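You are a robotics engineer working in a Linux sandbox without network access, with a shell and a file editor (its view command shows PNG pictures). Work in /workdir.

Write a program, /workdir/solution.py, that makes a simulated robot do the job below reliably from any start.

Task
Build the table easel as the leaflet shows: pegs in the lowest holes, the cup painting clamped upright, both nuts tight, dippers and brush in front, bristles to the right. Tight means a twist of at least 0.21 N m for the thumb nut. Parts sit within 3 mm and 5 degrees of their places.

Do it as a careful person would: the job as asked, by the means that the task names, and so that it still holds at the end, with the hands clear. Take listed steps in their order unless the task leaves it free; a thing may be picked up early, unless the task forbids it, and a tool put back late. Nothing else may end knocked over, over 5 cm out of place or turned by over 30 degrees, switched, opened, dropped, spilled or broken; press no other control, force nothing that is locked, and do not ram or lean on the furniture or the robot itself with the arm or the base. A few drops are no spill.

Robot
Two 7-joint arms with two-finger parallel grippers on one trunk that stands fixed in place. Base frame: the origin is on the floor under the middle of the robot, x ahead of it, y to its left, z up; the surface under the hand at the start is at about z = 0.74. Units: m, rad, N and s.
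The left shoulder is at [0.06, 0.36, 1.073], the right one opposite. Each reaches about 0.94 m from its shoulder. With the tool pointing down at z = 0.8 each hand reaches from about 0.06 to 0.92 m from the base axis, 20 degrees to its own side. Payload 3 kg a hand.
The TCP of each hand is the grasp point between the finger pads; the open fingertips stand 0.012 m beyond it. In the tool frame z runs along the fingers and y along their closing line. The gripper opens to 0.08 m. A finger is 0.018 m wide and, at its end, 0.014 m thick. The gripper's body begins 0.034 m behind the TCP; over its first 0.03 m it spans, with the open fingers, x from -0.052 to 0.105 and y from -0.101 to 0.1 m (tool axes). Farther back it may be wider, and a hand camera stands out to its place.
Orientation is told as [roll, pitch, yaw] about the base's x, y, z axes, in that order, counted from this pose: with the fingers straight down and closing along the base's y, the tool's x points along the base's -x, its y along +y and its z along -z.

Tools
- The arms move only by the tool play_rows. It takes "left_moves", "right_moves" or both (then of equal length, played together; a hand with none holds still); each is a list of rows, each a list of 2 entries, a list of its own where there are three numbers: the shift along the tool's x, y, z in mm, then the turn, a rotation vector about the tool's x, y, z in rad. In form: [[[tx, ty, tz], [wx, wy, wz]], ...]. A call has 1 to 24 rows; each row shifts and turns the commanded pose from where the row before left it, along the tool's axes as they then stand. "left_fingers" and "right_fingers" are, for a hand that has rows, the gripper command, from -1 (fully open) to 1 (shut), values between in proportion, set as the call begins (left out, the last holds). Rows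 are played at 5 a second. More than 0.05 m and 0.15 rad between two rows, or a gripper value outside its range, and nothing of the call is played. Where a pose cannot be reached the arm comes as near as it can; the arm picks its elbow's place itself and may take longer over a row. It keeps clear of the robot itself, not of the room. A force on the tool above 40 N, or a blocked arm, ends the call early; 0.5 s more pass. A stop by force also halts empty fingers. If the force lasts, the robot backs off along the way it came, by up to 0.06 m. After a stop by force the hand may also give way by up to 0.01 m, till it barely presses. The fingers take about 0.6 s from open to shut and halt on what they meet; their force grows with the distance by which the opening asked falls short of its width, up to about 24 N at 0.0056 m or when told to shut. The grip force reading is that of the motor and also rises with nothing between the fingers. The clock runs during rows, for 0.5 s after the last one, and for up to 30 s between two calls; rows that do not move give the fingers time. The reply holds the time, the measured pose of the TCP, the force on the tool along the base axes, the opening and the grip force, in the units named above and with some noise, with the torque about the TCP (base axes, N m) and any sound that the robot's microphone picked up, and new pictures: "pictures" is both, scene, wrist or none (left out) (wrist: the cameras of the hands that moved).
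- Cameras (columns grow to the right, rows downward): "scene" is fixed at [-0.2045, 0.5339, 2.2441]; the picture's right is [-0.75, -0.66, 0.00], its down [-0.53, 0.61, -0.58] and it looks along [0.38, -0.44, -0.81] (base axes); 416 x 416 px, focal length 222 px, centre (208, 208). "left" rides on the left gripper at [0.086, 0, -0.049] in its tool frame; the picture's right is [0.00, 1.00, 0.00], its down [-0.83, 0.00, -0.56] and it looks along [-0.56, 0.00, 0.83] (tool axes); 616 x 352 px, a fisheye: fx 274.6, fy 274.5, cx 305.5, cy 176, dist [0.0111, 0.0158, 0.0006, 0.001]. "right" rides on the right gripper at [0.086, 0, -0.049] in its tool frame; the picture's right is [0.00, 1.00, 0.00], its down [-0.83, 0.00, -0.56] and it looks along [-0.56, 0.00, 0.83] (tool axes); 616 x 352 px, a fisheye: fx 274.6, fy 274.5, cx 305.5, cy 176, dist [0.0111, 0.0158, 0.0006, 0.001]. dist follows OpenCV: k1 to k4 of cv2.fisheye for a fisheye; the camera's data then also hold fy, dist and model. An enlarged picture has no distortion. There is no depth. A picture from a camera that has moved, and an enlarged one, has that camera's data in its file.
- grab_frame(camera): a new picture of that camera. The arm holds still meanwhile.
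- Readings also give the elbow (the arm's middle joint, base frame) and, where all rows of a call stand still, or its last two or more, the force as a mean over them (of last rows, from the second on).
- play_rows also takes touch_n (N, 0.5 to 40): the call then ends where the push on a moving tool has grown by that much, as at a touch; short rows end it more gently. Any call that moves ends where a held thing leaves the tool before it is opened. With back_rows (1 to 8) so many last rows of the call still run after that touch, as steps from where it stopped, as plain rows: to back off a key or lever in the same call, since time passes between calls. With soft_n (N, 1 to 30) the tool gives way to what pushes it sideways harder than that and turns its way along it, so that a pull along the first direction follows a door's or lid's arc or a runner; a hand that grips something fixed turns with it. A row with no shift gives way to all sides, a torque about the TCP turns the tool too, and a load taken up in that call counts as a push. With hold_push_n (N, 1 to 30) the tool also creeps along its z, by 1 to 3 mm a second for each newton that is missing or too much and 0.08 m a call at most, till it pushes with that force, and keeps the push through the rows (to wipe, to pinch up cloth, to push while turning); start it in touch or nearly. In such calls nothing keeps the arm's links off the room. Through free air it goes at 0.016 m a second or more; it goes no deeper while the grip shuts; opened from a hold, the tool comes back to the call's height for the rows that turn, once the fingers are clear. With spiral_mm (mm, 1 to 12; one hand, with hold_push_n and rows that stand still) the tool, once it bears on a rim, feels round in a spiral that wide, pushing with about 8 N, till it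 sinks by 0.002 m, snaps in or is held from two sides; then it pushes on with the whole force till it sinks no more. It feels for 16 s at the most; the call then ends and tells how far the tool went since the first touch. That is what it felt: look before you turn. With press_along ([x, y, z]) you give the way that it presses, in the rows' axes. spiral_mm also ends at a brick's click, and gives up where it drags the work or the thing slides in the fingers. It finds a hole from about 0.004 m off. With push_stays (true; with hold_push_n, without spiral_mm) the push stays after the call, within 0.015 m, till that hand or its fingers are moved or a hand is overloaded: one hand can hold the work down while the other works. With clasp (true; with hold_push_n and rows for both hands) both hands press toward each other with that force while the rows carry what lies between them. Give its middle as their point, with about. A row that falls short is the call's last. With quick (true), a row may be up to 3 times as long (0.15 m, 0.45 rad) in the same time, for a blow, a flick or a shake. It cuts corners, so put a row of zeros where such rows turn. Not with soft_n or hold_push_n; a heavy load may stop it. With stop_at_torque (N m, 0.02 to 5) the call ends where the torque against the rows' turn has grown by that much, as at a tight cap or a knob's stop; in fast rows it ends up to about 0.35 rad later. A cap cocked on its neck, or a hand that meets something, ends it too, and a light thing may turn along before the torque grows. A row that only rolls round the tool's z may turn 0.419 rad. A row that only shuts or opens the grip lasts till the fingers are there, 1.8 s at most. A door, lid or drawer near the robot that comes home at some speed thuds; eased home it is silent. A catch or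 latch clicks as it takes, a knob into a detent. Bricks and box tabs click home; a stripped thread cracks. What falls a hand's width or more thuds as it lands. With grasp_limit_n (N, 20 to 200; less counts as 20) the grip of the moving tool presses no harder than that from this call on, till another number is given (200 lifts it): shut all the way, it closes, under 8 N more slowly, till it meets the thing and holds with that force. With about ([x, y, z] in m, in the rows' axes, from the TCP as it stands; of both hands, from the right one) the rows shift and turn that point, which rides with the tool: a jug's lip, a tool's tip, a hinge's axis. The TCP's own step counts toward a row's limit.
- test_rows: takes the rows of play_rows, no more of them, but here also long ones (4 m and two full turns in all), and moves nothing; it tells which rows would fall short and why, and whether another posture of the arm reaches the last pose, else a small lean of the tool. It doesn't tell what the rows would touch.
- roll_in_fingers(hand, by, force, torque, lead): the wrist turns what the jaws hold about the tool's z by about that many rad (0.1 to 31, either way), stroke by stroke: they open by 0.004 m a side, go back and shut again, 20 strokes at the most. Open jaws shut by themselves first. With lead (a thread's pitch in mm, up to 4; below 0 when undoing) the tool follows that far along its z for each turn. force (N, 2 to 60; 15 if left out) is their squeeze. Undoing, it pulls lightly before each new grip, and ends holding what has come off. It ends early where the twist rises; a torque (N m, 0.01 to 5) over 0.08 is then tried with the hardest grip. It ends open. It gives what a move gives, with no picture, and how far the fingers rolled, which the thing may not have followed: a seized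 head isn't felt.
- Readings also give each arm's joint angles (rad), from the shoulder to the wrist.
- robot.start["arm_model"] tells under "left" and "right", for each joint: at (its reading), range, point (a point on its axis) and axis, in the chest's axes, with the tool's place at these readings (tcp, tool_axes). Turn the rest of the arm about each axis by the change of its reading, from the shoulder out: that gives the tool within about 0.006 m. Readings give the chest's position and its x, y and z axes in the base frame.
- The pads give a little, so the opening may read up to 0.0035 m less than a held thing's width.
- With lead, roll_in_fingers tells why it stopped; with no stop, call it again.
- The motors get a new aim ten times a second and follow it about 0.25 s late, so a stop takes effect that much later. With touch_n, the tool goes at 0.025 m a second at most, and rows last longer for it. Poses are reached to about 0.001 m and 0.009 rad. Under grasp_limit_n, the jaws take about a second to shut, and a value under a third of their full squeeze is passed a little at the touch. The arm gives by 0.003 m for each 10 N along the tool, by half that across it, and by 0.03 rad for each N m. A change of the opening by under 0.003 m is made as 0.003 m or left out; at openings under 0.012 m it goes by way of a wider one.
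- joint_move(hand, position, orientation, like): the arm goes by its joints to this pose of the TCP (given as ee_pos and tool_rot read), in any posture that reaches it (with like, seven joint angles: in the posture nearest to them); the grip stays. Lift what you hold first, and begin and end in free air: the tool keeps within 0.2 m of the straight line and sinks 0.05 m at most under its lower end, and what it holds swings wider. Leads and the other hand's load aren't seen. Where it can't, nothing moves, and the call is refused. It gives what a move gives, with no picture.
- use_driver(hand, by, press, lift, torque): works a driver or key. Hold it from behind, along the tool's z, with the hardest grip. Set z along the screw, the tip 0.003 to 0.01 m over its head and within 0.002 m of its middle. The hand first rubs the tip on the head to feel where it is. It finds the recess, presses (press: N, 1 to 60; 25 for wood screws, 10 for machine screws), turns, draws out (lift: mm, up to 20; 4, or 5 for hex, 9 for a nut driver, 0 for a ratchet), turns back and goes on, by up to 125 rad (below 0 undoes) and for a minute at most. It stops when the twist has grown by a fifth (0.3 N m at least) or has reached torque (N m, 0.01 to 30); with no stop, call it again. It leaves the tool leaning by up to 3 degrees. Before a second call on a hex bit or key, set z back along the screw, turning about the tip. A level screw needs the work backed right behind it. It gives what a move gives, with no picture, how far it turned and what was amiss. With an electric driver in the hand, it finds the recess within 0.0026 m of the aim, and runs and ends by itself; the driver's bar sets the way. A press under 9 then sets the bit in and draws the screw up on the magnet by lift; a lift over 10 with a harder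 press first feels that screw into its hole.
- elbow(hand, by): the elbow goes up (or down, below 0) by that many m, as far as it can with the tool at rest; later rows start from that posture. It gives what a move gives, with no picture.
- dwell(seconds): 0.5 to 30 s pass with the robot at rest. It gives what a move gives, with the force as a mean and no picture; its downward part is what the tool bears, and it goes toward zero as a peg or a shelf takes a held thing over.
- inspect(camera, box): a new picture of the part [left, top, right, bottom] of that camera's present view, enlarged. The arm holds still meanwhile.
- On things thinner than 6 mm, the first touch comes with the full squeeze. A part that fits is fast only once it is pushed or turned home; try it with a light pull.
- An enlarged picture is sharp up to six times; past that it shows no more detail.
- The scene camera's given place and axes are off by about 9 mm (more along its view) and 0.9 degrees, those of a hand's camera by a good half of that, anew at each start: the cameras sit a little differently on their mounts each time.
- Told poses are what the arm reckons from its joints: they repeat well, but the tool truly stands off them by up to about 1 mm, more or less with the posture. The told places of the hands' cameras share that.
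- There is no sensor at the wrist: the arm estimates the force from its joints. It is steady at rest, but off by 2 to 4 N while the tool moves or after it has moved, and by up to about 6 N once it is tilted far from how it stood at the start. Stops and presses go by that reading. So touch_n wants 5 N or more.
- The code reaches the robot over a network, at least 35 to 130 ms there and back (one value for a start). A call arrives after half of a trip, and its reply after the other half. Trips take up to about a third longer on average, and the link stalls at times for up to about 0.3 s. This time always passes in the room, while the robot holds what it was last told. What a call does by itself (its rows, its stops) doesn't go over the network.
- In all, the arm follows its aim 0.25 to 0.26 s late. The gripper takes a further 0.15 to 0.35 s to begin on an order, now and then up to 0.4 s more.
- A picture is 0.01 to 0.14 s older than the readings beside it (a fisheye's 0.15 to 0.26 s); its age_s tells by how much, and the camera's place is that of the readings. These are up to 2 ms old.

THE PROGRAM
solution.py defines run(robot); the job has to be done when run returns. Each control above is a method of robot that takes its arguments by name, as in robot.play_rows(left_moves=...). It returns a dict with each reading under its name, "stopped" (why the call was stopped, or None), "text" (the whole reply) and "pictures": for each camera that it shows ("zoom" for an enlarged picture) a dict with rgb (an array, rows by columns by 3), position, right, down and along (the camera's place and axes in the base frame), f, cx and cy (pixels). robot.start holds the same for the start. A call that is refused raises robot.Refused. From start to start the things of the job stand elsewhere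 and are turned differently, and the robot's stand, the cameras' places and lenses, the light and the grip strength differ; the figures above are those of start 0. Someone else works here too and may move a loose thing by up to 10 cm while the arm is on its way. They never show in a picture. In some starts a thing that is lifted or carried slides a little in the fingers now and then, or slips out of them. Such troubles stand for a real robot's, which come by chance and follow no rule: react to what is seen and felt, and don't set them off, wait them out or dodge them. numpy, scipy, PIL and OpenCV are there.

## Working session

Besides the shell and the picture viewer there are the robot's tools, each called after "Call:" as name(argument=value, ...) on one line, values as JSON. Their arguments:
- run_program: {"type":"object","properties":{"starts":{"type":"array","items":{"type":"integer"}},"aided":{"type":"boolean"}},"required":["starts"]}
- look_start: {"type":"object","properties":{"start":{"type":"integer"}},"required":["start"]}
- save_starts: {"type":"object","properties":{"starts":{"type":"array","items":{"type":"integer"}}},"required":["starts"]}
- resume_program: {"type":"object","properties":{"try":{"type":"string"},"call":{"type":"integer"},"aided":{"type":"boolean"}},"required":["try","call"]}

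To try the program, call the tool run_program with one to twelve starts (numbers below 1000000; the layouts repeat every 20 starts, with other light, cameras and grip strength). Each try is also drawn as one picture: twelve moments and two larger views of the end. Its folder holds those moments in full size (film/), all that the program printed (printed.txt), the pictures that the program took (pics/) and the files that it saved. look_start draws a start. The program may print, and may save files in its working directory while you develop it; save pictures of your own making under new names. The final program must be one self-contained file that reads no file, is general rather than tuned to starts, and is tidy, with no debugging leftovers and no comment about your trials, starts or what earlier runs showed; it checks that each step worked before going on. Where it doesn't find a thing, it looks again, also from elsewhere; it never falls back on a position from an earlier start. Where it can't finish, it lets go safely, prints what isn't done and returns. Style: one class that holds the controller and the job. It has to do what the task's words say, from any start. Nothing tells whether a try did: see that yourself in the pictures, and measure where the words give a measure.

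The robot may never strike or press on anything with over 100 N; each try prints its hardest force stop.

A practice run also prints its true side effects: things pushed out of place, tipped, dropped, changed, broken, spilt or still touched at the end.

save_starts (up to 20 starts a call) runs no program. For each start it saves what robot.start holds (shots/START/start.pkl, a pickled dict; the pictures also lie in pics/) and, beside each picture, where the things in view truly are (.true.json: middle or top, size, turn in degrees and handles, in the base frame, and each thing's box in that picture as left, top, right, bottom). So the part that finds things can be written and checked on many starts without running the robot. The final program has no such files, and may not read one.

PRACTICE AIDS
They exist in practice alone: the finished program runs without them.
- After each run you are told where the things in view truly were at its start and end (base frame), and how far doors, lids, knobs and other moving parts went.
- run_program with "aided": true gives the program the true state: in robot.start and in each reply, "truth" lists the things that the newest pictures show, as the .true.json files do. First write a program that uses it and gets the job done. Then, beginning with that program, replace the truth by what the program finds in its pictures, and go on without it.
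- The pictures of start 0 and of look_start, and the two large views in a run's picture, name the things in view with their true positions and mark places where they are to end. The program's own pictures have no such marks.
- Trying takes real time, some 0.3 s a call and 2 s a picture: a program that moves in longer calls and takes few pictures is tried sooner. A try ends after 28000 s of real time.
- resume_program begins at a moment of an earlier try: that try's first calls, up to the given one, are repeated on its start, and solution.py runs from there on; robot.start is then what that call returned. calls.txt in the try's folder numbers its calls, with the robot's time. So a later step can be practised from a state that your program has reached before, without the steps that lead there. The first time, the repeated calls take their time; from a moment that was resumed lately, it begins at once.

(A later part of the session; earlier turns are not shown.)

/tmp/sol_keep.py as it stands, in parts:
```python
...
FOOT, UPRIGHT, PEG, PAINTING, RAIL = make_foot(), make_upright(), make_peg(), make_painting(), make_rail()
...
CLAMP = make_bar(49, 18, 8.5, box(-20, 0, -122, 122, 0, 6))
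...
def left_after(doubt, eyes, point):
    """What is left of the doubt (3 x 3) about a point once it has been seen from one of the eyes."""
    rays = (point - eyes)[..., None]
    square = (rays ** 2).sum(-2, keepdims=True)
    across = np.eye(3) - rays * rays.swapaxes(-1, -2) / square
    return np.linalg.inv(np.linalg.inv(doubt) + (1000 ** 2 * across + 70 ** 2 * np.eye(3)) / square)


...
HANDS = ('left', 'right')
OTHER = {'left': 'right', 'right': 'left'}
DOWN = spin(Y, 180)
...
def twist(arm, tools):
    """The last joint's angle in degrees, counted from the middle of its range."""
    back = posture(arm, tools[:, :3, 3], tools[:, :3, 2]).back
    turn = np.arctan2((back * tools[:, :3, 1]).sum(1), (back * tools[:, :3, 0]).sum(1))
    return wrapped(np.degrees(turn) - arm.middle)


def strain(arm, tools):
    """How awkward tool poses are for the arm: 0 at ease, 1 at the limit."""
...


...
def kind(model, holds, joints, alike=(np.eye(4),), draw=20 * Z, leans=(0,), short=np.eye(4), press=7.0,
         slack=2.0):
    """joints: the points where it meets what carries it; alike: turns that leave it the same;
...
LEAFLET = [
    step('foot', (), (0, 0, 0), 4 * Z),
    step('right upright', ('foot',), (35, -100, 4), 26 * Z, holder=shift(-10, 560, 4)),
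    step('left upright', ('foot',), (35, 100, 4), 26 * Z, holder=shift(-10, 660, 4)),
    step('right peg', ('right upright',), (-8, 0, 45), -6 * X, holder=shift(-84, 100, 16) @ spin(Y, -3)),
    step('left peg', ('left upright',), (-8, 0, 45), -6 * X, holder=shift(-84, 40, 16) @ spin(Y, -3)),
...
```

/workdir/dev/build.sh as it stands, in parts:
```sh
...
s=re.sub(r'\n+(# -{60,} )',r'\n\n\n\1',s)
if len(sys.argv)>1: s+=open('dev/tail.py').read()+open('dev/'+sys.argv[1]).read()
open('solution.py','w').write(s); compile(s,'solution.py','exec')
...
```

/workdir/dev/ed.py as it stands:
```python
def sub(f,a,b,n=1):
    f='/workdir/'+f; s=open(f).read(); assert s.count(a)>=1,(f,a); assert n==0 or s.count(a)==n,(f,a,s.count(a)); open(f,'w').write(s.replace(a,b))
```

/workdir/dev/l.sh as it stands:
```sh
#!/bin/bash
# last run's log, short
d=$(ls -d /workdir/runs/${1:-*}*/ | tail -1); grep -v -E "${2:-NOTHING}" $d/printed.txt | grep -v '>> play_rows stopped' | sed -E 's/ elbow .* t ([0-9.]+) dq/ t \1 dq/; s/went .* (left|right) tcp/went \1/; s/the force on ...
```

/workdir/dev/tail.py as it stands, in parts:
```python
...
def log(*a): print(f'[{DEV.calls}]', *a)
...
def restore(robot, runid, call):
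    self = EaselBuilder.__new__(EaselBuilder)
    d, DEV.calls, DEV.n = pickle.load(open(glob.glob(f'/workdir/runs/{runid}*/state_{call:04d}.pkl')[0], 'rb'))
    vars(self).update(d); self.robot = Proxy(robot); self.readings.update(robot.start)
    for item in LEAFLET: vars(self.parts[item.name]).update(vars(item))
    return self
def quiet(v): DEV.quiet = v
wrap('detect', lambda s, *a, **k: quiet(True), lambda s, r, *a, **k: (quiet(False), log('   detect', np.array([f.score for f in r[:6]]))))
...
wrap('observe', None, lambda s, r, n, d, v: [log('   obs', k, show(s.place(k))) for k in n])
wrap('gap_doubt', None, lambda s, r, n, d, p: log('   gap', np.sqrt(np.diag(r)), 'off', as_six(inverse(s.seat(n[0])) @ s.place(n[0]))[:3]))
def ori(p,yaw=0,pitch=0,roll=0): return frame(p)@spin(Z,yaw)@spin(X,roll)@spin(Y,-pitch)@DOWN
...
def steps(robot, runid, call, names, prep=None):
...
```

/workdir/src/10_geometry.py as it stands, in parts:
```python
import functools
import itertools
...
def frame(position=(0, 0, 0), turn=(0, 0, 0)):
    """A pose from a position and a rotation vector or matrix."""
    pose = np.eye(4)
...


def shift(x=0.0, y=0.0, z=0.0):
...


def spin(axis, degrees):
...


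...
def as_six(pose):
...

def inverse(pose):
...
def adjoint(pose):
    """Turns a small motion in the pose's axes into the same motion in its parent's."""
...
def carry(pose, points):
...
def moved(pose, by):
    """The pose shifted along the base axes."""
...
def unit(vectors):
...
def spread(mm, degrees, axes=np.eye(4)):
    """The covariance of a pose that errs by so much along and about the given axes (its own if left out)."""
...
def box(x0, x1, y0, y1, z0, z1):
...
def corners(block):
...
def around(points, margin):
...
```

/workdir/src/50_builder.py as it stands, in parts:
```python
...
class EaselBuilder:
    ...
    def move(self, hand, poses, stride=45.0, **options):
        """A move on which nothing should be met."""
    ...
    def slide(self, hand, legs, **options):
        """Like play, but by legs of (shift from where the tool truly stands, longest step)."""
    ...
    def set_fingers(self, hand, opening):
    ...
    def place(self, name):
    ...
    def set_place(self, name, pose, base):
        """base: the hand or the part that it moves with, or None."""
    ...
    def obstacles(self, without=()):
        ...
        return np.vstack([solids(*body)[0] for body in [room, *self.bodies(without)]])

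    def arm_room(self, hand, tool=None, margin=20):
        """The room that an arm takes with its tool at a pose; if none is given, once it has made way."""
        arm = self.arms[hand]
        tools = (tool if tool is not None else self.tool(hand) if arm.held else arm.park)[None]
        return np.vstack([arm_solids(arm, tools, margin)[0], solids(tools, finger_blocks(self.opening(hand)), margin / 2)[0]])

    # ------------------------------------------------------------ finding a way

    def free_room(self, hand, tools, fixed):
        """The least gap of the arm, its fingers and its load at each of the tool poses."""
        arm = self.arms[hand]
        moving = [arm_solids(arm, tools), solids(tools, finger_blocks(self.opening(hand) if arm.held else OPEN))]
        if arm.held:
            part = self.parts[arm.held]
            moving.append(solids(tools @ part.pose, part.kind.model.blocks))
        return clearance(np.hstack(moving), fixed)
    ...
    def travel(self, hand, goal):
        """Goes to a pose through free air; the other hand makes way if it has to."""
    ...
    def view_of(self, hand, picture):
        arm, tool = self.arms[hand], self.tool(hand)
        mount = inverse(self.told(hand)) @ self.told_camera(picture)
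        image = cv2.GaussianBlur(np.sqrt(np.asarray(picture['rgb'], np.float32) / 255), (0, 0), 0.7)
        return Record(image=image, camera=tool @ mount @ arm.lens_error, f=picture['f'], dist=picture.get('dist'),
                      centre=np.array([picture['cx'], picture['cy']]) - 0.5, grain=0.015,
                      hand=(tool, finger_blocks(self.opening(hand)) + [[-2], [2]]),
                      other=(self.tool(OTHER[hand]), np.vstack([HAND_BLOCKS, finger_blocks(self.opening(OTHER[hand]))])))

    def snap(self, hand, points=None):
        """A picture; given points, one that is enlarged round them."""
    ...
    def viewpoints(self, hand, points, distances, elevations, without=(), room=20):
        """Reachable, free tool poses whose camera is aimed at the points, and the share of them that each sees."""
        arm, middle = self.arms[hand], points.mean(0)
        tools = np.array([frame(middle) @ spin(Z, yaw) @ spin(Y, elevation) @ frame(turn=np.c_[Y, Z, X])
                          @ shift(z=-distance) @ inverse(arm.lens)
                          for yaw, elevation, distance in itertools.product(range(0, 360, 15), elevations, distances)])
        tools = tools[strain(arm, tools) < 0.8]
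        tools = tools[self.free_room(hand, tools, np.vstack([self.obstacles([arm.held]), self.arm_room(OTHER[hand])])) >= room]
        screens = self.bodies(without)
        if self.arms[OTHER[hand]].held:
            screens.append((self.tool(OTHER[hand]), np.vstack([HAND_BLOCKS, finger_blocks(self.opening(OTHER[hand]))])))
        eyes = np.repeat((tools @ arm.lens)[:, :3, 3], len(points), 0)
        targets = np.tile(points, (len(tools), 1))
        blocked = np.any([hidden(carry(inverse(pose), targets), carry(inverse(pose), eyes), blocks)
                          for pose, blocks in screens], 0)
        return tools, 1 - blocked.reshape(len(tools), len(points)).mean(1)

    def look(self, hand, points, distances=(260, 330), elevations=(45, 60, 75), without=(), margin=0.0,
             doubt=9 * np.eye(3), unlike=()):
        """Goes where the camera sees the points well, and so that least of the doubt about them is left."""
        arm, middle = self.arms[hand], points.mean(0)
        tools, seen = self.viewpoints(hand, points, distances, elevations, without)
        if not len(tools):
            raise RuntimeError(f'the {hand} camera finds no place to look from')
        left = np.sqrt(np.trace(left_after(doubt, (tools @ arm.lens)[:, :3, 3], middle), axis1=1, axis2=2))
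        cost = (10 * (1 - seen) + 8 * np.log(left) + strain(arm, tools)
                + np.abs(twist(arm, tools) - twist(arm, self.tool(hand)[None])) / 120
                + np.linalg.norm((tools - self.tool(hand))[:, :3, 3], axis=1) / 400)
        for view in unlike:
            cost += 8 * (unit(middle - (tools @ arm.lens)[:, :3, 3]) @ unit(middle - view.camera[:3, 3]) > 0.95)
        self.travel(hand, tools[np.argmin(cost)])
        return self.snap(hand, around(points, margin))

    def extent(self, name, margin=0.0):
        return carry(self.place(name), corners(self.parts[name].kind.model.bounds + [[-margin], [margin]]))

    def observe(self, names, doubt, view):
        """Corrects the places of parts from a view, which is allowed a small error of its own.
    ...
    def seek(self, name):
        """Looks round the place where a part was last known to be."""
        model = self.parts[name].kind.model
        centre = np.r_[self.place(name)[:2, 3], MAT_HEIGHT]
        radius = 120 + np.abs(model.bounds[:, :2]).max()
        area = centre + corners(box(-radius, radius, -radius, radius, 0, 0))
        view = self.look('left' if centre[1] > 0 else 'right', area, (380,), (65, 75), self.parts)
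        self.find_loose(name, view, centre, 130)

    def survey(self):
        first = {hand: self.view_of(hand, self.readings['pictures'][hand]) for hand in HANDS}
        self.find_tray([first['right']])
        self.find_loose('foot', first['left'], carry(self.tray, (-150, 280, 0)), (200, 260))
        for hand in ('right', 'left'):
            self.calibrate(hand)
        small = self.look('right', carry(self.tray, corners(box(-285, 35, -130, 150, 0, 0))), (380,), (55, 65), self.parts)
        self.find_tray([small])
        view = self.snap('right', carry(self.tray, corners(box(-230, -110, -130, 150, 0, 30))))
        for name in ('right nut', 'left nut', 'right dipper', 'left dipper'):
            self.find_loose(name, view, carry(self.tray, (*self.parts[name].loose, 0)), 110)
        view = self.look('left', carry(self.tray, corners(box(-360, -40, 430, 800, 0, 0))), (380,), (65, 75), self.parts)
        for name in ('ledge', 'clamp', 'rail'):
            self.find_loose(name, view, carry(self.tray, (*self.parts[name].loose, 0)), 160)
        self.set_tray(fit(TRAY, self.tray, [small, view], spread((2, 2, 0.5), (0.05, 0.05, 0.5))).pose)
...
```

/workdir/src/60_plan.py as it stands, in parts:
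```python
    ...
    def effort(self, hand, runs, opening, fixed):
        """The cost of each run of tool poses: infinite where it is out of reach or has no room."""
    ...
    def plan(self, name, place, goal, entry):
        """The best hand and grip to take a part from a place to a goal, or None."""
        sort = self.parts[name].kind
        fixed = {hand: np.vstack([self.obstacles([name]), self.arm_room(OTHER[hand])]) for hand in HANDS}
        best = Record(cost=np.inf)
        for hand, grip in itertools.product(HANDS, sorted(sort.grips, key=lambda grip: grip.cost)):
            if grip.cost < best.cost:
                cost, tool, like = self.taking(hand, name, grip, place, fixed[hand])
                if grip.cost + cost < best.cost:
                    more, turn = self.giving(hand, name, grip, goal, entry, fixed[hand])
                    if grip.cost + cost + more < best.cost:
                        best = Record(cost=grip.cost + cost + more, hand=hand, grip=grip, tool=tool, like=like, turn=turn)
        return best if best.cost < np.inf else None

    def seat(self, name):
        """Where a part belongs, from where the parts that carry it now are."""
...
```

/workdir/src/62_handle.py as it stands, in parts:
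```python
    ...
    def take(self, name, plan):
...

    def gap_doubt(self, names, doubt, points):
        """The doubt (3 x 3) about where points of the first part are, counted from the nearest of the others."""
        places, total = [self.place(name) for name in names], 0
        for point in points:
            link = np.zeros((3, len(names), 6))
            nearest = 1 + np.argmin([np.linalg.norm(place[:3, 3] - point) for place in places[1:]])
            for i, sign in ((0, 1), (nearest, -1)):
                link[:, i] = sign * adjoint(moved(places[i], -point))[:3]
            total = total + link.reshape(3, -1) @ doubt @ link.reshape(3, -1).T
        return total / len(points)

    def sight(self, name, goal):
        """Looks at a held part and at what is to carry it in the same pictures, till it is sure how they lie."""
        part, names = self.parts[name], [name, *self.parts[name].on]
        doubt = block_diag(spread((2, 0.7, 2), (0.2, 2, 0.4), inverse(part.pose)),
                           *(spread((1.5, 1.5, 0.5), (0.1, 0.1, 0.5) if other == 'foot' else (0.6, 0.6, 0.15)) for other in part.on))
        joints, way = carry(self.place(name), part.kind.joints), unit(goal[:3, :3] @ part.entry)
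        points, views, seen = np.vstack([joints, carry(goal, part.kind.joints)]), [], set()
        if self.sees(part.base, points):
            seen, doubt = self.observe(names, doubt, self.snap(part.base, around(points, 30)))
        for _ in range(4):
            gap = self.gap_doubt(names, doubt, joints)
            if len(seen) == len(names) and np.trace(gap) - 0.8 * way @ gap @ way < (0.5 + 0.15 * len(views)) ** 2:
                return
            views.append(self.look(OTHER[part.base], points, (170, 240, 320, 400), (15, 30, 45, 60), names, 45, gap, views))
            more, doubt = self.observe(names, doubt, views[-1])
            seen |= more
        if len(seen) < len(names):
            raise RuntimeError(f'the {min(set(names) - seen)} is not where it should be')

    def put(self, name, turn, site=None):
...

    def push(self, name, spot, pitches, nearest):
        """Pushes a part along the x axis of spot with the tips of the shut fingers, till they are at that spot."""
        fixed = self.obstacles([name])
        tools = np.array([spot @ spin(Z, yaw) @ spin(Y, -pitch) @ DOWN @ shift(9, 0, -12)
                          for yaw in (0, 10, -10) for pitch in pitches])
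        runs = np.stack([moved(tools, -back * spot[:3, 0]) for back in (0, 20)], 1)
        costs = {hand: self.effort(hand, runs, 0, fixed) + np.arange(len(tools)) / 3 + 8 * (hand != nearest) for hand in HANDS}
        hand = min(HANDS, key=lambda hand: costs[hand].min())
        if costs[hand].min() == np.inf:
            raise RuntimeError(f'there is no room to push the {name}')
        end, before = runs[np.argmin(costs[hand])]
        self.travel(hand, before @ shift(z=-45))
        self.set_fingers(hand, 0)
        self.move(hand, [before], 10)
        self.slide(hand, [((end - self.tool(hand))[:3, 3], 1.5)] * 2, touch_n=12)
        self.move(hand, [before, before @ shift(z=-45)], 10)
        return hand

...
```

View /tmp/a.png

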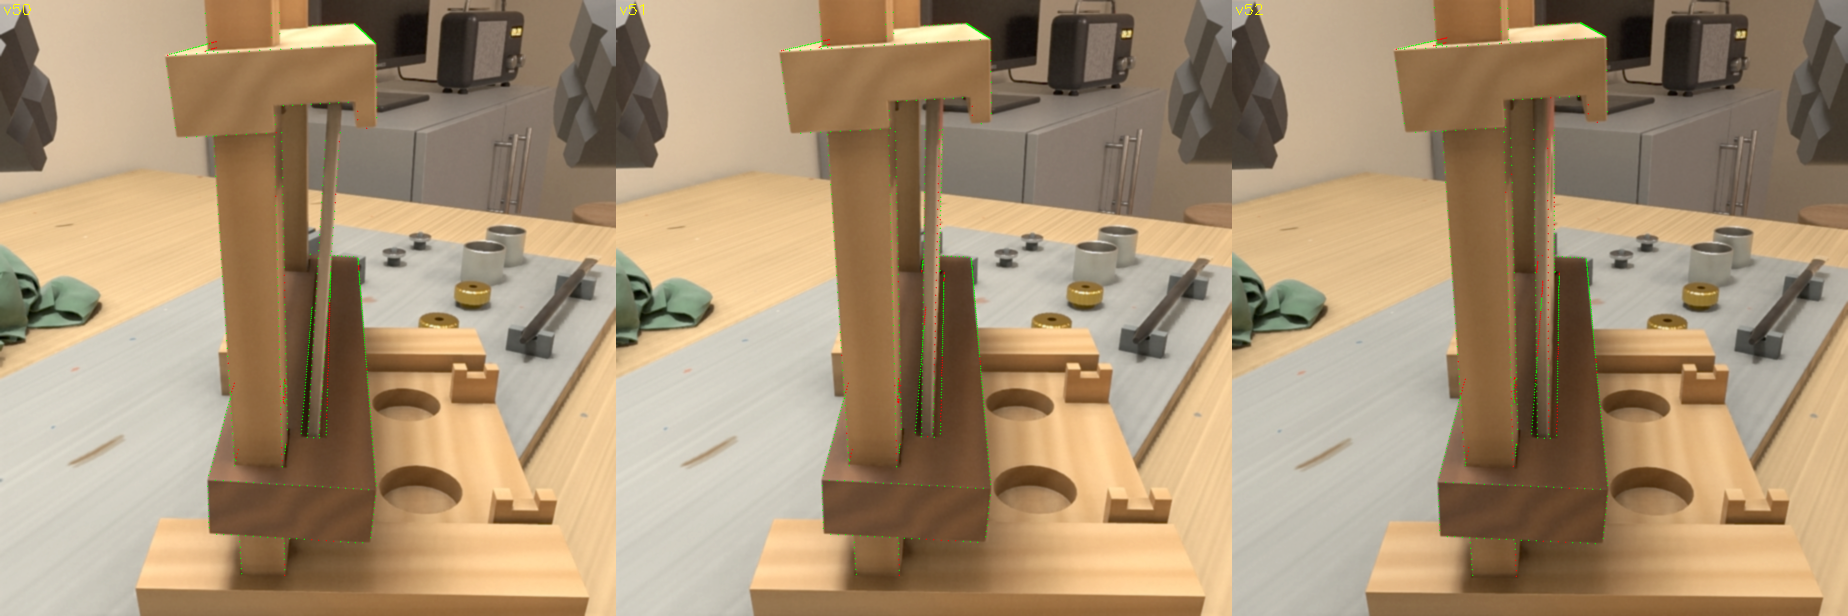

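```bash
cd /workdir; python3 - <<'E'
exec(open('/workdir/dev/ed.py').read())
s=open('src/50_builder.py').read()
i=s.index("    def look(self, hand");j=s.index("    def extent(")
s=s[:i]+'''    def look(self, points, distances, elevations, without=(), margin=0.0, doubt=9 * np.eye(3), unlike=()):
        """Takes a free hand to where its camera sees the points well, and so that least of the doubt about them is left."""
        middle, choices = points.mean(0), []
        for hand in (hand for hand in HANDS if not self.arms[hand].held):
            arm = self.arms[hand]
            tools, seen = self.viewpoints(hand, points, distances, elevations, without)
            eyes = (tools @ arm.lens)[:, :3, 3]
            cost = (10 * (1 - seen) + 4 * np.log(np.trace(left_after(doubt, eyes, middle), axis1=1, axis2=2))
                    + strain(arm, tools) + np.abs(twist(arm, tools) - twist(arm, self.tool(hand)[None])) / 120
                    + np.linalg.norm((tools - self.tool(hand))[:, :3, 3], axis=1) / 400)
            for view in unlike:
                cost += 8 * (unit(middle - eyes) @ unit(middle - view.camera[:3, 3]) > 0.95)
            choices += zip(cost, itertools.repeat(hand), tools)
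        for _, hand, tool in sorted(choices, key=lambda choice: choice[0])[:16:3]:
            with contextlib.suppress(RuntimeError):
                self.travel(hand, tool)
                return self.snap(hand, around(points, margin))
        raise RuntimeError('there is no place to look from')

'''+s[j:]
s=s.replace("self.look('left' if centre[1] > 0 else 'right', area","self.look(area").replace("self.look('right', ","self.look(").replace("self.look('left', ","self.look(")
s=s.replace("view = self.snap('right', carry(self.tray, corners(box(-230","view = self.snap(small.by, carry(self.tray, corners(box(-230")
s=s.replace("Record(image=image, camera=","Record(by=hand, image=image, camera=")
open('src/50_builder.py','w').write(s)
sub('src/10_geometry.py',"import functools","import contextlib\nimport functools")
sub('src/62_handle.py',"self.look(OTHER[part.base], points","self.look(points")
s=open('src/62_handle.py').read()
i=s.index("    def gap_doubt(");j=s.index("    def sight(")
s=s[:i]+'''    def gap_doubt(self, names, doubt, points):
        """The doubt (3 x 3) about where points of the first part are, counted from the nearest of the others."""
        places, total = [self.place(name) for name in names], 0
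        for point in points:
            link = np.zeros((3, len(names), 6))
            others = sorted(range(1, len(names)), key=lambda i: np.linalg.norm(places[i][:3, 3] - point))
            for i, sign in zip([0, *others], (1, -1)):
                link[:, i] = sign * adjoint(moved(places[i], -point))[:3]
            total = total + link.reshape(3, -1) @ doubt @ link.reshape(3, -1).T
        return total / len(points)

'''+s[j:]
i=s.index("    def push(")
s=s[:i]+'''    def push(self, name, spot, pitches):
        """Pushes a part along the x axis of spot with the tips of the shut fingers, till they are at that spot."""
        tools = np.array([spot @ spin(Z, yaw) @ spin(Y, -pitch) @ DOWN @ shift(7.5, 0, -10.5)
                          for yaw in (0, 10, -10) for pitch in pitches])
        runs = np.stack([moved(tools, -back * spot[:3, 0]) for back in (0, 20)], 1)
        costs = {hand: self.effort(hand, runs, 0, self.surroundings(hand, name)) + np.arange(len(tools)) / 3
                 + np.linalg.norm((self.tool(hand) - spot)[:3, 3]) / 60 for hand in HANDS}
        hand = min(HANDS, key=lambda hand: costs[hand].min())
        if costs[hand].min() == np.inf:
            raise RuntimeError(f'there is no room to push the {name}')
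        end, before = runs[np.argmin(costs[hand])]
        self.travel(hand, before @ shift(z=-45))
        self.set_fingers(hand, 0)
        self.move(hand, [before], 10)
        self.slide(hand, [((end - self.tool(hand))[:3, 3], 1.5)] * 2, touch_n=12)
        self.move(hand, [before, before @ shift(z=-45)], 10)

    def review(self, name, doubt):
        """Looks at a part that has been let go, and at what carries it."""
        part, names, views = self.parts[name], [name, *self.parts[name].on], []
        edges = part.kind.model.edges
        points = carry(self.place(name), edges[::len(edges) // 30, 0])
        doubt = block_diag(doubt, *[spread(1, (0.4, 0.8, 0.2))] * len(part.on))
        for _ in range(2):
            views.append(self.look(points, (260, 340), (15, 30, 45), [name], 35, self.gap_doubt(names, doubt, points), views))
            if name in self.observe(names, doubt, views[-1])[0]:
                return
        raise RuntimeError(f'the {name} is not where it was put')

    def straighten_painting(self):
        """The painting leans forward in its groove; under the clamp it stays as it is pushed."""
        for further in np.arange(4) * 1.2:
            self.review('painting', spread((1, 1, 0.7), (0.3, 2.5, 0.3)))
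            lean = np.degrees(as_six(inverse(self.place('foot')) @ self.place('painting'))[4])
            if lean > -2:
                return
            upright = self.place('painting') @ spin(Y, -1.2 - lean)
            self.push('painting', upright @ shift(further - 2, 0, 95), (42, 46, 38, 50))
            self.set_place('painting', upright, 'foot')
        raise RuntimeError('the painting does not stay upright')

    def install(self, name, site=None):
        part = self.parts[name]
        plan = self.plan(name, self.place(name), self.seat(name) @ part.kind.short if site is None else site, part.entry)
        self.take(name, plan)
        self.put(name, plan.turn, site)
        if part.kind.model is PEG:
            self.push(name, self.seat(name) @ shift(PEG.bounds[0, 0] + 0.5), (35, 30, 40))
        if part.on:
            self.set_place(name, self.seat(name), 'foot')
        if part.kind.model is CLAMP:
            self.straighten_painting()
        self.review(name, spread(2, (1, 2, 1)) if part.on else spread((2, 2, 0.5), (0.1, 0.1, 1)))
'''
open('src/62_handle.py','w').write(s)
sub('src/60_plan.py',"{hand: np.vstack([self.obstacles([name]), self.arm_room(OTHER[hand])]) for hand in HANDS}","{hand: self.surroundings(hand, name) for hand in HANDS}")
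sub('src/50_builder.py',"np.vstack([self.obstacles([arm.held]), self.arm_room(OTHER[hand])])) >= room]","self.surroundings(hand, arm.held)) >= room]")
sub('src/50_builder.py','''    # ------------------------------------------------------------ finding a way
''','''    def surroundings(self, hand, name):
        """What a hand has to keep clear of while it works on a part."""
        return np.vstack([self.obstacles([name]), self.arm_room(OTHER[hand])])

    # ------------------------------------------------------------ finding a way
''')
sub('dev/tail.py',"lambda s, r, n, d, p: log('   gap', np.sqrt(np.diag(r)), 'off', as_six(inverse(s.seat(n[0])) @ s.place(n[0]))[:3]))","lambda s, r, n, d, p: log('   gap', np.sqrt(np.diag(r)), 'off', as_six(inverse(s.seat(n[0])) @ s.place(n[0]))[:3]) if len(n) > 1 else 0)")
sub('dev/tail.py',"    for item in LEAFLET: vars(self.parts[item.name]).update(vars(item))\n","    for item in LEAFLET: vars(self.parts[item.name]).update(vars(item))\n    for a in self.arms.values(): a.park = frame(a.shoulder * (1, 1.12, 1) + (350, 0, 50)) @ DOWN\n")
E
cat > dev/x.py <<'E'
def run(robot):
    steps(robot,'027',239,['clamp','rail','right washer','left washer'])
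E
dev/build.sh x.py
```

```text
(no output)
```

Call:
resume_program(try="027_start3", call=239)

```text
start 3: the program ran to its end; ended at 663 s after 126 calls; force stops 0; side effects: none; picture: runs/030_start3/film.png
truly, at the start (base frame, m): easel foot middle [0.693, -0.003, 0.771], turned 88.0 degrees; easel upright middle [0.889, 0.367, 0.877], turned -91.0 degrees; ledge peg middle [0.808, -0.192, 0.768], turned -91.0 degrees; thick washer middle [0.806, -0.322, 0.763], turned -91.0 degrees; small steel dipper middle [0.721, -0.321, 0.767], turned -91.0 degrees; easel upright middle [0.887, 0.267, 0.877], turned -91.0 degrees; ledge peg middle [0.807, -0.252, 0.768], turned -91.0 degrees; thick washer middle [0.806, -0.382, 0.763], turned -91.0 degrees; small steel dipper middle [0.721, -0.381, 0.767], turned -91.0 degrees; dark easel ledge middle [0.599, 0.353, 0.76], turned -87.0 degrees; small cup painting middle [0.891, -0.293, 0.817], turned -91.0 degrees; easel clamp bar middle [0.745, 0.331, 0.761], turned 85.0 degrees; easel head rail middle [0.821, 0.303, 0.758], turned -91.0 degrees; black study brush middle [0.642, -0.28, 0.768], turned -91.0 degrees; thumb nut middle [0.706, -0.18, 0.76], turned 99.0 degrees; thumb nut middle [0.708, -0.258, 0.76], turned -137.0 degrees
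truly, at the end (base frame, m): easel foot middle [0.68, -0.001, 0.771], turned -61.0 degrees; easel upright middle [0.663, 0.104, 0.877], turned 119.0 degrees; thick washer middle [0.758, -0.071, 0.985], turned -152.0 degrees; small steel dipper middle [0.721, -0.321, 0.767], turned -91.0 degrees; easel upright middle [0.758, -0.072, 0.877], turned -61.0 degrees; thick washer middle [0.662, 0.104, 0.984], turned -46.0 degrees; small steel dipper middle [0.721, -0.381, 0.767], turned -91.0 degrees; dark easel ledge middle [0.701, 0.01, 0.818], turned -61.0 degrees; small cup painting middle [0.694, 0.007, 0.876], turned -61.0 degrees; easel clamp bar middle [0.703, 0.011, 0.943], turned -61.0 degrees; easel head rail middle [0.71, 0.016, 0.977], turned 119.0 degrees; black study brush middle [0.642, -0.28, 0.768], turned -91.0 degrees; thumb nut middle [0.706, -0.18, 0.76], turned 99.0 degrees; thumb nut middle [0.708, -0.258, 0.76], turned -137.0 degrees
06 29.13]
[353]    gap [2.27 2.09 1.15] off [-0.1   2.42 26.69]
[354]    went [(410, 403, 1123), (661, 283, 1160)] left tcp [ 661.  283. 1160.] tw -47 lean 0.44 elbow [ 182.  361. 1376.] side -2 q [-0.01  0.13  0.    1.72  0.47  1.32 -1.71] t 647.0 dq 0.02
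[355]    fit v65 WASHER score 0.72 n 58 change [-0.48 -0.8   1.42  0.42 -1.17 -0.04]
[355]    fit v65 UPRIGHT score 0.77 n 64 change [ 2.48 -0.34 -0.   -0.18  0.16  0.01]
[355]    obs left washer [ 659.55  104.51 1013.  ] [-0.09  0.03 44.23]
[355]    obs left upright [662.52 103.47 758.32] [-0.19  0.21 29.13]
[355]    gap [0.34 0.51 0.92] off [-3.02  1.5  27.68]
[356]    went [(661, 283, 1160), (695, 235, 1088)] left tcp [ 696.  235. 1087.] tw -65 lean 0.63 elbow [ 260.  365. 1331.] side 3 q [-0.05  0.4   0.07  1.54  0.67  1.44 -2.  ] t 648.8 dq 0.01
[357]    fit v66 WASHER score 0.83 n 68 change [-0.22 -0.25 -0.34  0.28 -0.12 -0.02]
[357]    fit v66 UPRIGHT score 0.79 n 64 change [ 0.69 -0.14  0.   -0.13 -0.06 -0.04]
[357]    obs left washer [ 659.88  104.16 1012.95] [-0.07 -0.03 44.22]
[357]    obs left upright [662.73 103.42 758.32] [-0.24  0.17 29.12]
[357]    gap [0.28 0.5  0.81] off [-2.91  0.99 27.63]
[358]    play right {} to [ 661.93  104.17 1018.07] err [ 0.17 -0.17 -0.07] [ 6.57 -2.55 -2.21] F [-1.2  2.1 -0.7] w 21.0
[359]    slide right {} by [-0.23  0.18 -3.94] left [-0.13  0.28  0.06] F [-1.   1.4  0.8] w 21.0
[360]    slide right {'touch_n': 6} by [ -0.14   0.21 -13.94] left [0.06 0.51 0.76] F [1.1 1.  1.1] w 21.0
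[361]    fingers right 34 34.0 0.0 F [0.9 1.  1.5]
[362]    slide right {} by [ 0.19  0.69 35.46] left [0.09 0.29 0.16] F [-0.3  0.5 -0.4] w 34.0
[362]    gap [3.66 3.06 2.26] off [0. 0. 0.]
[363]    went [(662, 104, 1035), (410, -403, 1123)] right tcp [ 410. -403. 1123.] tw -38 lean 0.01 elbow [ -64. -346. 1375.] side -2 q [-0.12 -0.65 -0.01  2.54  0.    1.25 -0.12] t 660.5 dq 0.01
[364]    went [(696, 235, 1088), (618, 183, 1139)] left tcp [ 618.  183. 1139.] tw 0 lean 0.14 elbow [ 139.  338. 1389.] side -1 q [ 0.22  0.    0.05  1.93  0.15  1.08 -0.84] t 662.9 dq 0.05
[365]    fit v67 WASHER score 0.86 n 63 change [-1.94 -1.7  -2.51  0.76 -0.84 -0.  ]
[365]    fit v67 UPRIGHT score 0.54 n 43 change [-0.95  0.36  0.   -0.21 -0.16  0.06]
[365]    obs left washer [661.58 103.92 984.86] [ 0.15 -0.6  29.12]
[365]    obs left upright [662.73 103.42 758.32] [-0.24  0.17 29.12]
[365]   off seat [-1.46  0.07 -0.46  0.38 -0.78  0.  ]
[365] === STATE left washer robot time 662.9 real 298
```

```bash
cd /workdir; dev/l.sh 030 'fit v|obs .* upright' 180 | tail -n +18
```

```text
[255]    gap [0.37 0.67 0.65] off [ 3.42  1.4  76.72]
[256]    went right [ 656. -188. 1108.] tw 20 lean 0.62 t 476.3 dq 0.02
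[257]    obs clamp [ 702.71   13.52 1012.07] [-0.21 -0.2  29.8 ]
[257]    gap [0.31 0.64 0.62] off [ 3.13  1.28 76.97]
[258]    play left {} to [ 708.4    -3.38 1021.89] err [ 0.9  -0.22 -0.19] [ 5.5  -0.82 -3.92] F [ 0.3 -0.7  0.5] w 48.8
[259]    slide left {} by [-0.73  0.28 -3.75] left [-0.03 -0.52 -0.05] F [ 0.8 -1.3 -0.3] w 48.8
[260]    slide left {'touch_n': 6} by [ 0.05 -0.51 -9.05] left [ 0.15 -0.21  0.95] F [-0.1 -2.2  1.1] w 48.8
[261]    STOP stopped in row 15 (left hand): touch
[261]    slide left {'touch_n': 7.0} by [  0.75  -0.09 -63.15] left [  0.65   0.21 -11.25] F [ 2.3 -1.4  2.5] w 48.8
[262]    fingers left 61 60.699999999999996 0.0 F [ 1.9 -1.6  2.1]
[263]    slide left {} by [-0.19  0.01 83.02] left [0.31 0.11 0.32] F [ 1.4 -0.6  0.7] w 60.7
[263]    gap [3.63 2.42 1.41] off [ 0.31  0.38 -1.41]
[264]    went left [ 409.  404. 1123.] tw 37 lean 0.01 t 491.9 dq 0.01
[265]    went right [ 673.  -90. 1024.] tw 8 lean 0.15 t 493.8 dq 0.02
[266]    obs painting [695.26   7.9  810.79] [-0.08 -4.89 29.07]
[266]    obs ledge [700.45  10.04 808.41] [-0.12 -2.55 28.99]
[268]    went right [636. -25. 940.] tw -47 lean 0.02 t 497.9 dq 0.09
[269]    fingers right 0 0.0 18.0 F [-1.   1.5  1.9]
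[270]    play right {} to [662.94  -9.91 907.73] err [ 0.26  0.11 -0.43] [-1.59  2.7  -0.27] F [-0.5  1.1  2.2] w 0.0
[271]    slide right {'touch_n': 12} by [17.21  9.61  0.91] left [ 0.31  1.21 -0.59] F [-3.6  1.   0.9] w 0.0
[272]    play right {} to [635.91 -24.88 940.45] err [ 0.59 -0.12  0.05] [-2.96  0.71 -1.74] F [-1.5  3.6 -0.6] w 0.0
[272]    gap [3.64 2.42 1.38] off [ 0.53  0.65 -1.37]
[273]    went right [ 622.  -47. 1025.] tw -45 lean 0.01 t 509.4 dq 0.01
[274]    fingers right 80.0 79.8 0.0 F [-0.6  1.  -0.4]
[275]    obs painting [695.45   7.87 810.8 ] [-0.12 -2.7  29.06]
[275]    obs ledge [700.88  10.44 808.42] [-0.15 -2.35 29.  ]
[276]    went right [637. -24. 941.] tw -47 lean 0.02 t 513.5 dq 0.04
[277]    fingers right 0 0.0 15.2 F [1.5 2.7 0.1]
[278]    play right {} to [664.15  -9.3  907.76] err [ 0.15  0.2  -0.46] [5.2  7.68 3.68] F [-0.9  1.3 -0.3] w 0.0
[279]    slide right {'touch_n': 12} by [17.33  9.51  0.94] left [-0.17  0.61 -0.36] F [-2.6  1.6  0.4] w 0.0
[280]    play right {} to [637.11 -24.24 940.49] err [ 0.49 -0.76  0.11] [6.2  7.68 3.67] F [-0.7  1.4  1.3] w 0.0
[280]    gap [3.64 2.42 1.38] off [ 0.11  0.38 -1.38]
[281]    went right [ 621.  -47. 1025.] tw -45 lean 0.00 t 524.9 dq 0.01
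[282]    fingers right 80.0 79.8 0.0 F [-0.6  1.7  0.6]
[283]    obs painting [695.6    7.86 810.8 ] [-0.14 -1.15 29.05]
[283]    obs ledge [701.21  10.67 808.41] [-0.27 -2.78 29.03]
[283]    gap [3.5  2.91 2.77] off [-0.  0.  0.]
[284]    went right [ 410. -404. 1123.] tw -38 lean 0.00 t 528.9 dq 0.01
[285]    went left [ 663.   75. 1094.] tw 9 lean 0.11 t 532.0 dq 0.01
[286]    fingers left 80.0 79.8 0.0 F [-0.7 -0.3  2.1]
[287]    obs clamp [702.65  10.5  934.78] [-0.24  2.18 28.78]
[287]   off seat [-0.14 -1.17 -0.35 -0.09  2.38  0.08]
[287] === STATE clamp robot time 533.8 real 118
[287] TAKE rail left 2.8 [821.89 288.66 767.36] [-0.24  1.17 88.55] opening 36
[288]    went left [822. 290. 823.] tw 138 lean 0.02 t 538.2 dq 0.04
[289]    obs rail [821.44 302.09 752.57] [ -0.12   0.27 179.51]
[290]    play left {'left_fingers': 0.09999999999999998} to [821.11 287.   797.03] err [ 0.39 -0.   -0.53] [-2.32  0.15 -0.95] F [ 1.9 -1.3  0.6] w 35.7
[291]    play left {'touch_n': 7} to [821.25 287.06 767.04] err [0.25 0.34 0.26] [-2.32  2.15 -0.95] F [ 1.4 -2.   3.5] w 35.7
[292]    fingers left 0 23.2 23.1 F [ 1.1 -2.2  4.1]
[293]    play left {} to [821.17 287.48 787.03] err [ 0.13 -0.08 -0.03] [-2.32  2.15 -0.95] F [ 1.8 -2.3  1.7] w 23.2
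[293] PUT rail
[295]    went left [ 702.   29. 1040.] tw 11 lean 0.00 t 552.6 dq 0.02
[296]    play left {} to [ 702.24   28.58 1024.79] err [ 0.66 -0.28 -0.89] [-1.78  2.22 -2.98] F [ 1.7 -1.1  2.1] w 23.2
[296]    gap [3.31 3.57 4.09] off [ 0.51 -0.53 37.08]
[297]    went right [ 560. -133. 1107.] tw -25 lean 0.30 t 556.4 dq 0.04
[298]    obs rail [ 709.32   16.92 1009.85] [-0.3   0.08 29.02]
[298]    gap [1.88 1.78 0.85] off [ 0.08  1.24 37.68]
[300]    went right [ 709. -118. 1085.] tw 32 lean 0.65 t 560.2 dq 0.03
[301]    obs rail [ 709.38   16.85 1010.  ] [-0.15 -0.02 29.46]
[301]    gap [0.56 0.9  0.64] off [ 0.01  0.7  37.8 ]
[302]    went right [ 664. -156. 1158.] tw 15 lean 0.39 t 562.0 dq 0.03
[303]    obs rail [ 708.99   16.7  1009.87] [-0.16 -0.05 29.47]
[303]    gap [0.49 0.86 0.62] off [-0.2   0.53 37.67]
[304]    went right [ 756. -156. 1158.] tw 51 lean 0.43 t 564.5 dq 0.03
[305]    obs rail [ 708.96   16.78 1010.12] [-0.17 -0.07 29.36]
[306]    play left {} to [ 702.89   27.74 1022.29] err [ 0.21 -0.24 -0.39] [1.83 0.59 2.1 ] F [ 0.2 -0.6  2.3] w 23.2
[307]    slide left {} by [-0.14  0.26 -3.6 ] left [0.06 0.26 0.4 ] F [ 0.9 -0.7  2.6] w 23.2
[308]    slide left {'touch_n': 6} by [ 0.1   0.24 -8.6 ] left [ 0.    0.44 -0.3 ] F [ 1.  -1.1  2.5] w 23.2
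[309]    STOP stopped in row 13 (left hand): touch
[309]    slide left {'touch_n': 7.0} by [  0.12   0.4  -27.4 ] left [-0.58 -0.5  -4.2 ] F [ 1.1 -2.3  2. ] w 23.2
[310]    fingers left 36 36.2 0.0 F [ 1.1 -2.3  1.6]
[311]    slide left {} by [-0.83 -0.41 53.  ] left [ 0.77 -0.31  0.4 ] F [ 1.1 -2.2  1.5] w 36.2
[311]    gap [3.81 3.1  2.7 ] off [0. 0. 0.]
[312]    went left [ 648.  126. 1102.] tw 4 lean 0.30 t 577.9 dq 0.01
[313]    fingers left 80.0 80.0 0.1 F [ 0.4  0.5 -0.1]
[314]    obs rail [710.39  15.11 971.87] [-0.14 -0.3  29.01]
[314]   off seat [ 0.38 -1.71 -0.35  0.11 -0.02  0.13]
[314] === STATE rail robot time 579.6 real 180
[314] TAKE right washer right 1.6 [ 806.48 -320.99  771.38] [ -0.   -10.    -0.27] opening 34
[315]    went right [ 797. -321.  826.] tw -49 lean 0.01 t 583.1 dq 0.01
[316]    obs right washer [ 807.66 -322.27  761.99] [ 0.   -0.06 -0.27]
[317]    play right {'right_fingers': 0.15000000000000002} to [ 801.03 -322.24  800.91] err [-0.43  0.04 -0.21] [ 1.01  1.45 -1.08] F [-0.4  2.2  1.2] w 33.8
[318]    play right {'touch_n': 7} to [ 806.27 -322.26  771.37] err [-0.27  0.06 -0.07] [ 1.01  1.45 -1.08] F [-0.3  0.5  2.6] w 33.8
[319]    fingers right 0 21.0 22.8 F [-0.1  0.4  2.7]
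[320]    play right {} to [ 806.27 -322.26  791.37] err [ 0.03 -0.04  0.53] [ 1.01  1.45 -1.08] F [ 0.   1.4 -1.2] w 21.0
[320] PUT right washer
[322]    went right [ 756.  -70. 1033.] tw -132 lean 0.17 t 596.5 dq 0.03
[323]    play right {} to [ 756.28  -69.71 1018.42] err [-0.08  0.31  0.68] [-4.34 -0.72  6.16] F [-1.   0.5  1.1] w 21.0
[324]    obs right washer [ 757.17  -71.86 1009.85] [  0.8   -1.16 -61.41]
[324]    gap [1.52 2.76 1.13] off [ 0.31 -0.97 26.73]
[326]    went left [ 757.  141. 1106.] tw -36 lean 0.65 t 601.6 dq 0.07
[327]    obs right washer [ 756.91  -71.33 1010.5 ] [  0.8   -0.92 -61.41]
[327]    gap [0.42 0.98 0.96] off [ 0.28  1.25 27.39]
[329]    went left [ 552.  134. 1128.] tw 24 lean 0.30 t 605.5 dq 0.01
[330]    obs right washer [ 756.58  -70.9  1010.69] [  0.77  -0.79 -61.39]
[330]    gap [0.39 0.68 0.9 ] off [ 0.34  2.15 27.57]
[331]    went left [ 633.  144. 1198.] tw 3 lean 0.31 t 607.4 dq 0.03
[332]    obs right washer [ 756.98  -71.2  1010.59] [  0.77  -0.79 -61.39]
[332]    gap [0.39 0.68 0.9 ] off [ 0.55  1.7  27.47]
[333]    play right {} to [ 756.85  -71.42 1015.64] err [-0.55  0.12  0.46] [2.55 3.38 4.2 ] F [ 1.   1.4 -0.7] w 21.0
[334]    slide right {} by [ 0.62 -0.12 -4.45] left [-0.78 -0.02  0.15] F [-1.9  1.6  1.1] w 21.0
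[335]    slide right {'touch_n': 6} by [ -0.68   0.03 -13.85] left [-0.58 -0.27  0.05] F [-0.5  0.8  0.1] w 21.0
[336]    fingers right 34 34.0 0.1 F [-0.6  0.7  0.3]
[337]    slide right {} by [-0.74 -0.4  34.85] left [ 0.36 -0.    0.15] F [-0.6 -0.3  0. ] w 34.0
[337]    gap [3.66 3.06 2.26] off [-0.  0.  0.]
[338]    went right [ 409. -403. 1123.] tw -39 lean 0.00 t 619.4 dq 0.01
[339]    went left [ 695.   37. 1108.] tw 11 lean 0.26 t 620.8 dq 0.01
[340]    obs right washer [757.39 -73.5  983.65] [ 0.73 -0.56 28.92]
[340]   off seat [ 0.36 -0.54  0.55  0.74  0.1  -0.  ]
[340] === STATE right washer robot time 620.8 real 241
[340] TAKE left washer right 0.0 [ 806.2  -380.99  771.38] [ -0.   -10.    -0.27] opening 34
[341]    went right [ 797. -381.  825.] tw -44 lean 0.01 t 624.2 dq 0.02
[342]    fingers right 80.0 79.8 0.1 F [0.7 1.  2.4]
[343]    obs left washer [ 807.03 -382.62  761.97] [ 0.15 -0.04 -0.27]
[344]    play right {'right_fingers': 0.15000000000000002} to [ 800.4  -382.69  800.89] err [-0.5  -0.41  0.01] [ 2.81 -2.83 -0.58] F [-2.   1.9  0.3] w 33.8
[345]    play right {'touch_n': 7} to [ 805.64 -382.64  771.35] err [ 0.16 -0.66  0.65] [ 2.81 -2.83 -0.58] F [-0.2  0.6  0.4] w 33.8
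[346]    fingers right 0 21.0 22.9 F [0.1 1.3 0.7]
[347]    play right {} to [ 805.64 -382.64  791.35] err [-0.54 -0.86  0.45] [ 2.81 -2.83 -0.58] F [-0.3  0.1  0.6] w 21.0
[347] PUT left washer
[348]    went left [ 410.  404. 1123.] tw 37 lean 0.00 t 635.5 dq 0.01
[351]    went right [ 658.  103. 1036.] tw -39 lean 0.02 t 641.6 dq 0.02
[352]    play right {} to [ 659.54  102.95 1021.34] err [-1.14  1.15  0.16] [-2.62  1.24 -1.68] F [1.  2.1 1.1] w 21.0
[353]    obs left washer [ 660.02  105.4  1012.  ] [-0.11  0.3  44.24]
[353]    gap [2.27 2.09 1.15] off [-0.1   2.42 26.69]
[354]    went left [ 661.  283. 1160.] tw -47 lean 0.44 t 647.0 dq 0.02
[355]    obs left washer [ 659.55  104.51 1013.  ] [-0.09  0.03 44.23]
[355]    gap [0.34 0.51 0.92] off [-3.02  1.5  27.68]
[356]    went left [ 696.  235. 1087.] tw -65 lean 0.63 t 648.8 dq 0.01
[357]    obs left washer [ 659.88  104.16 1012.95] [-0.07 -0.03 44.22]
[357]    gap [0.28 0.5  0.81] off [-2.91  0.99 27.63]
[358]    play right {} to [ 661.93  104.17 1018.07] err [ 0.17 -0.17 -0.07] [ 6.57 -2.55 -2.21] F [-1.2  2.1 -0.7] w 21.0
[359]    slide right {} by [-0.23  0.18 -3.94] left [-0.13  0.28  0.06] F [-1.   1.4  0.8] w 21.0
[360]    slide right {'touch_n': 6} by [ -0.14   0.21 -13.94] left [0.06 0.51 0.76] F [1.1 1.  1.1] w 21.0
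[361]    fingers right 34 34.0 0.0 F [0.9 1.  1.5]
[362]    slide right {} by [ 0.19  0.69 35.46] left [0.09 0.29 0.16] F [-0.3  0.5 -0.4] w 34.0
[362]    gap [3.66 3.06 2.26] off [0. 0. 0.]
[363]    went right [ 410. -403. 1123.] tw -38 lean 0.01 t 660.5 dq 0.01
[364]    went left [ 618.  183. 1139.] tw 0 lean 0.14 t 662.9 dq 0.05
[365]    obs left washer [661.58 103.92 984.86] [ 0.15 -0.6  29.12]
[365]   off seat [-1.46  0.07 -0.46  0.38 -0.78  0.  ]
[365] === STATE left washer robot time 662.9 real 298
```

```bash
cd /workdir; ls runs/030*/v*.pkl | tail -1; python3 dev/v.py 030 'range(52,68)' 4 470
```

```text
runs/030_start3/v067.pkl
```

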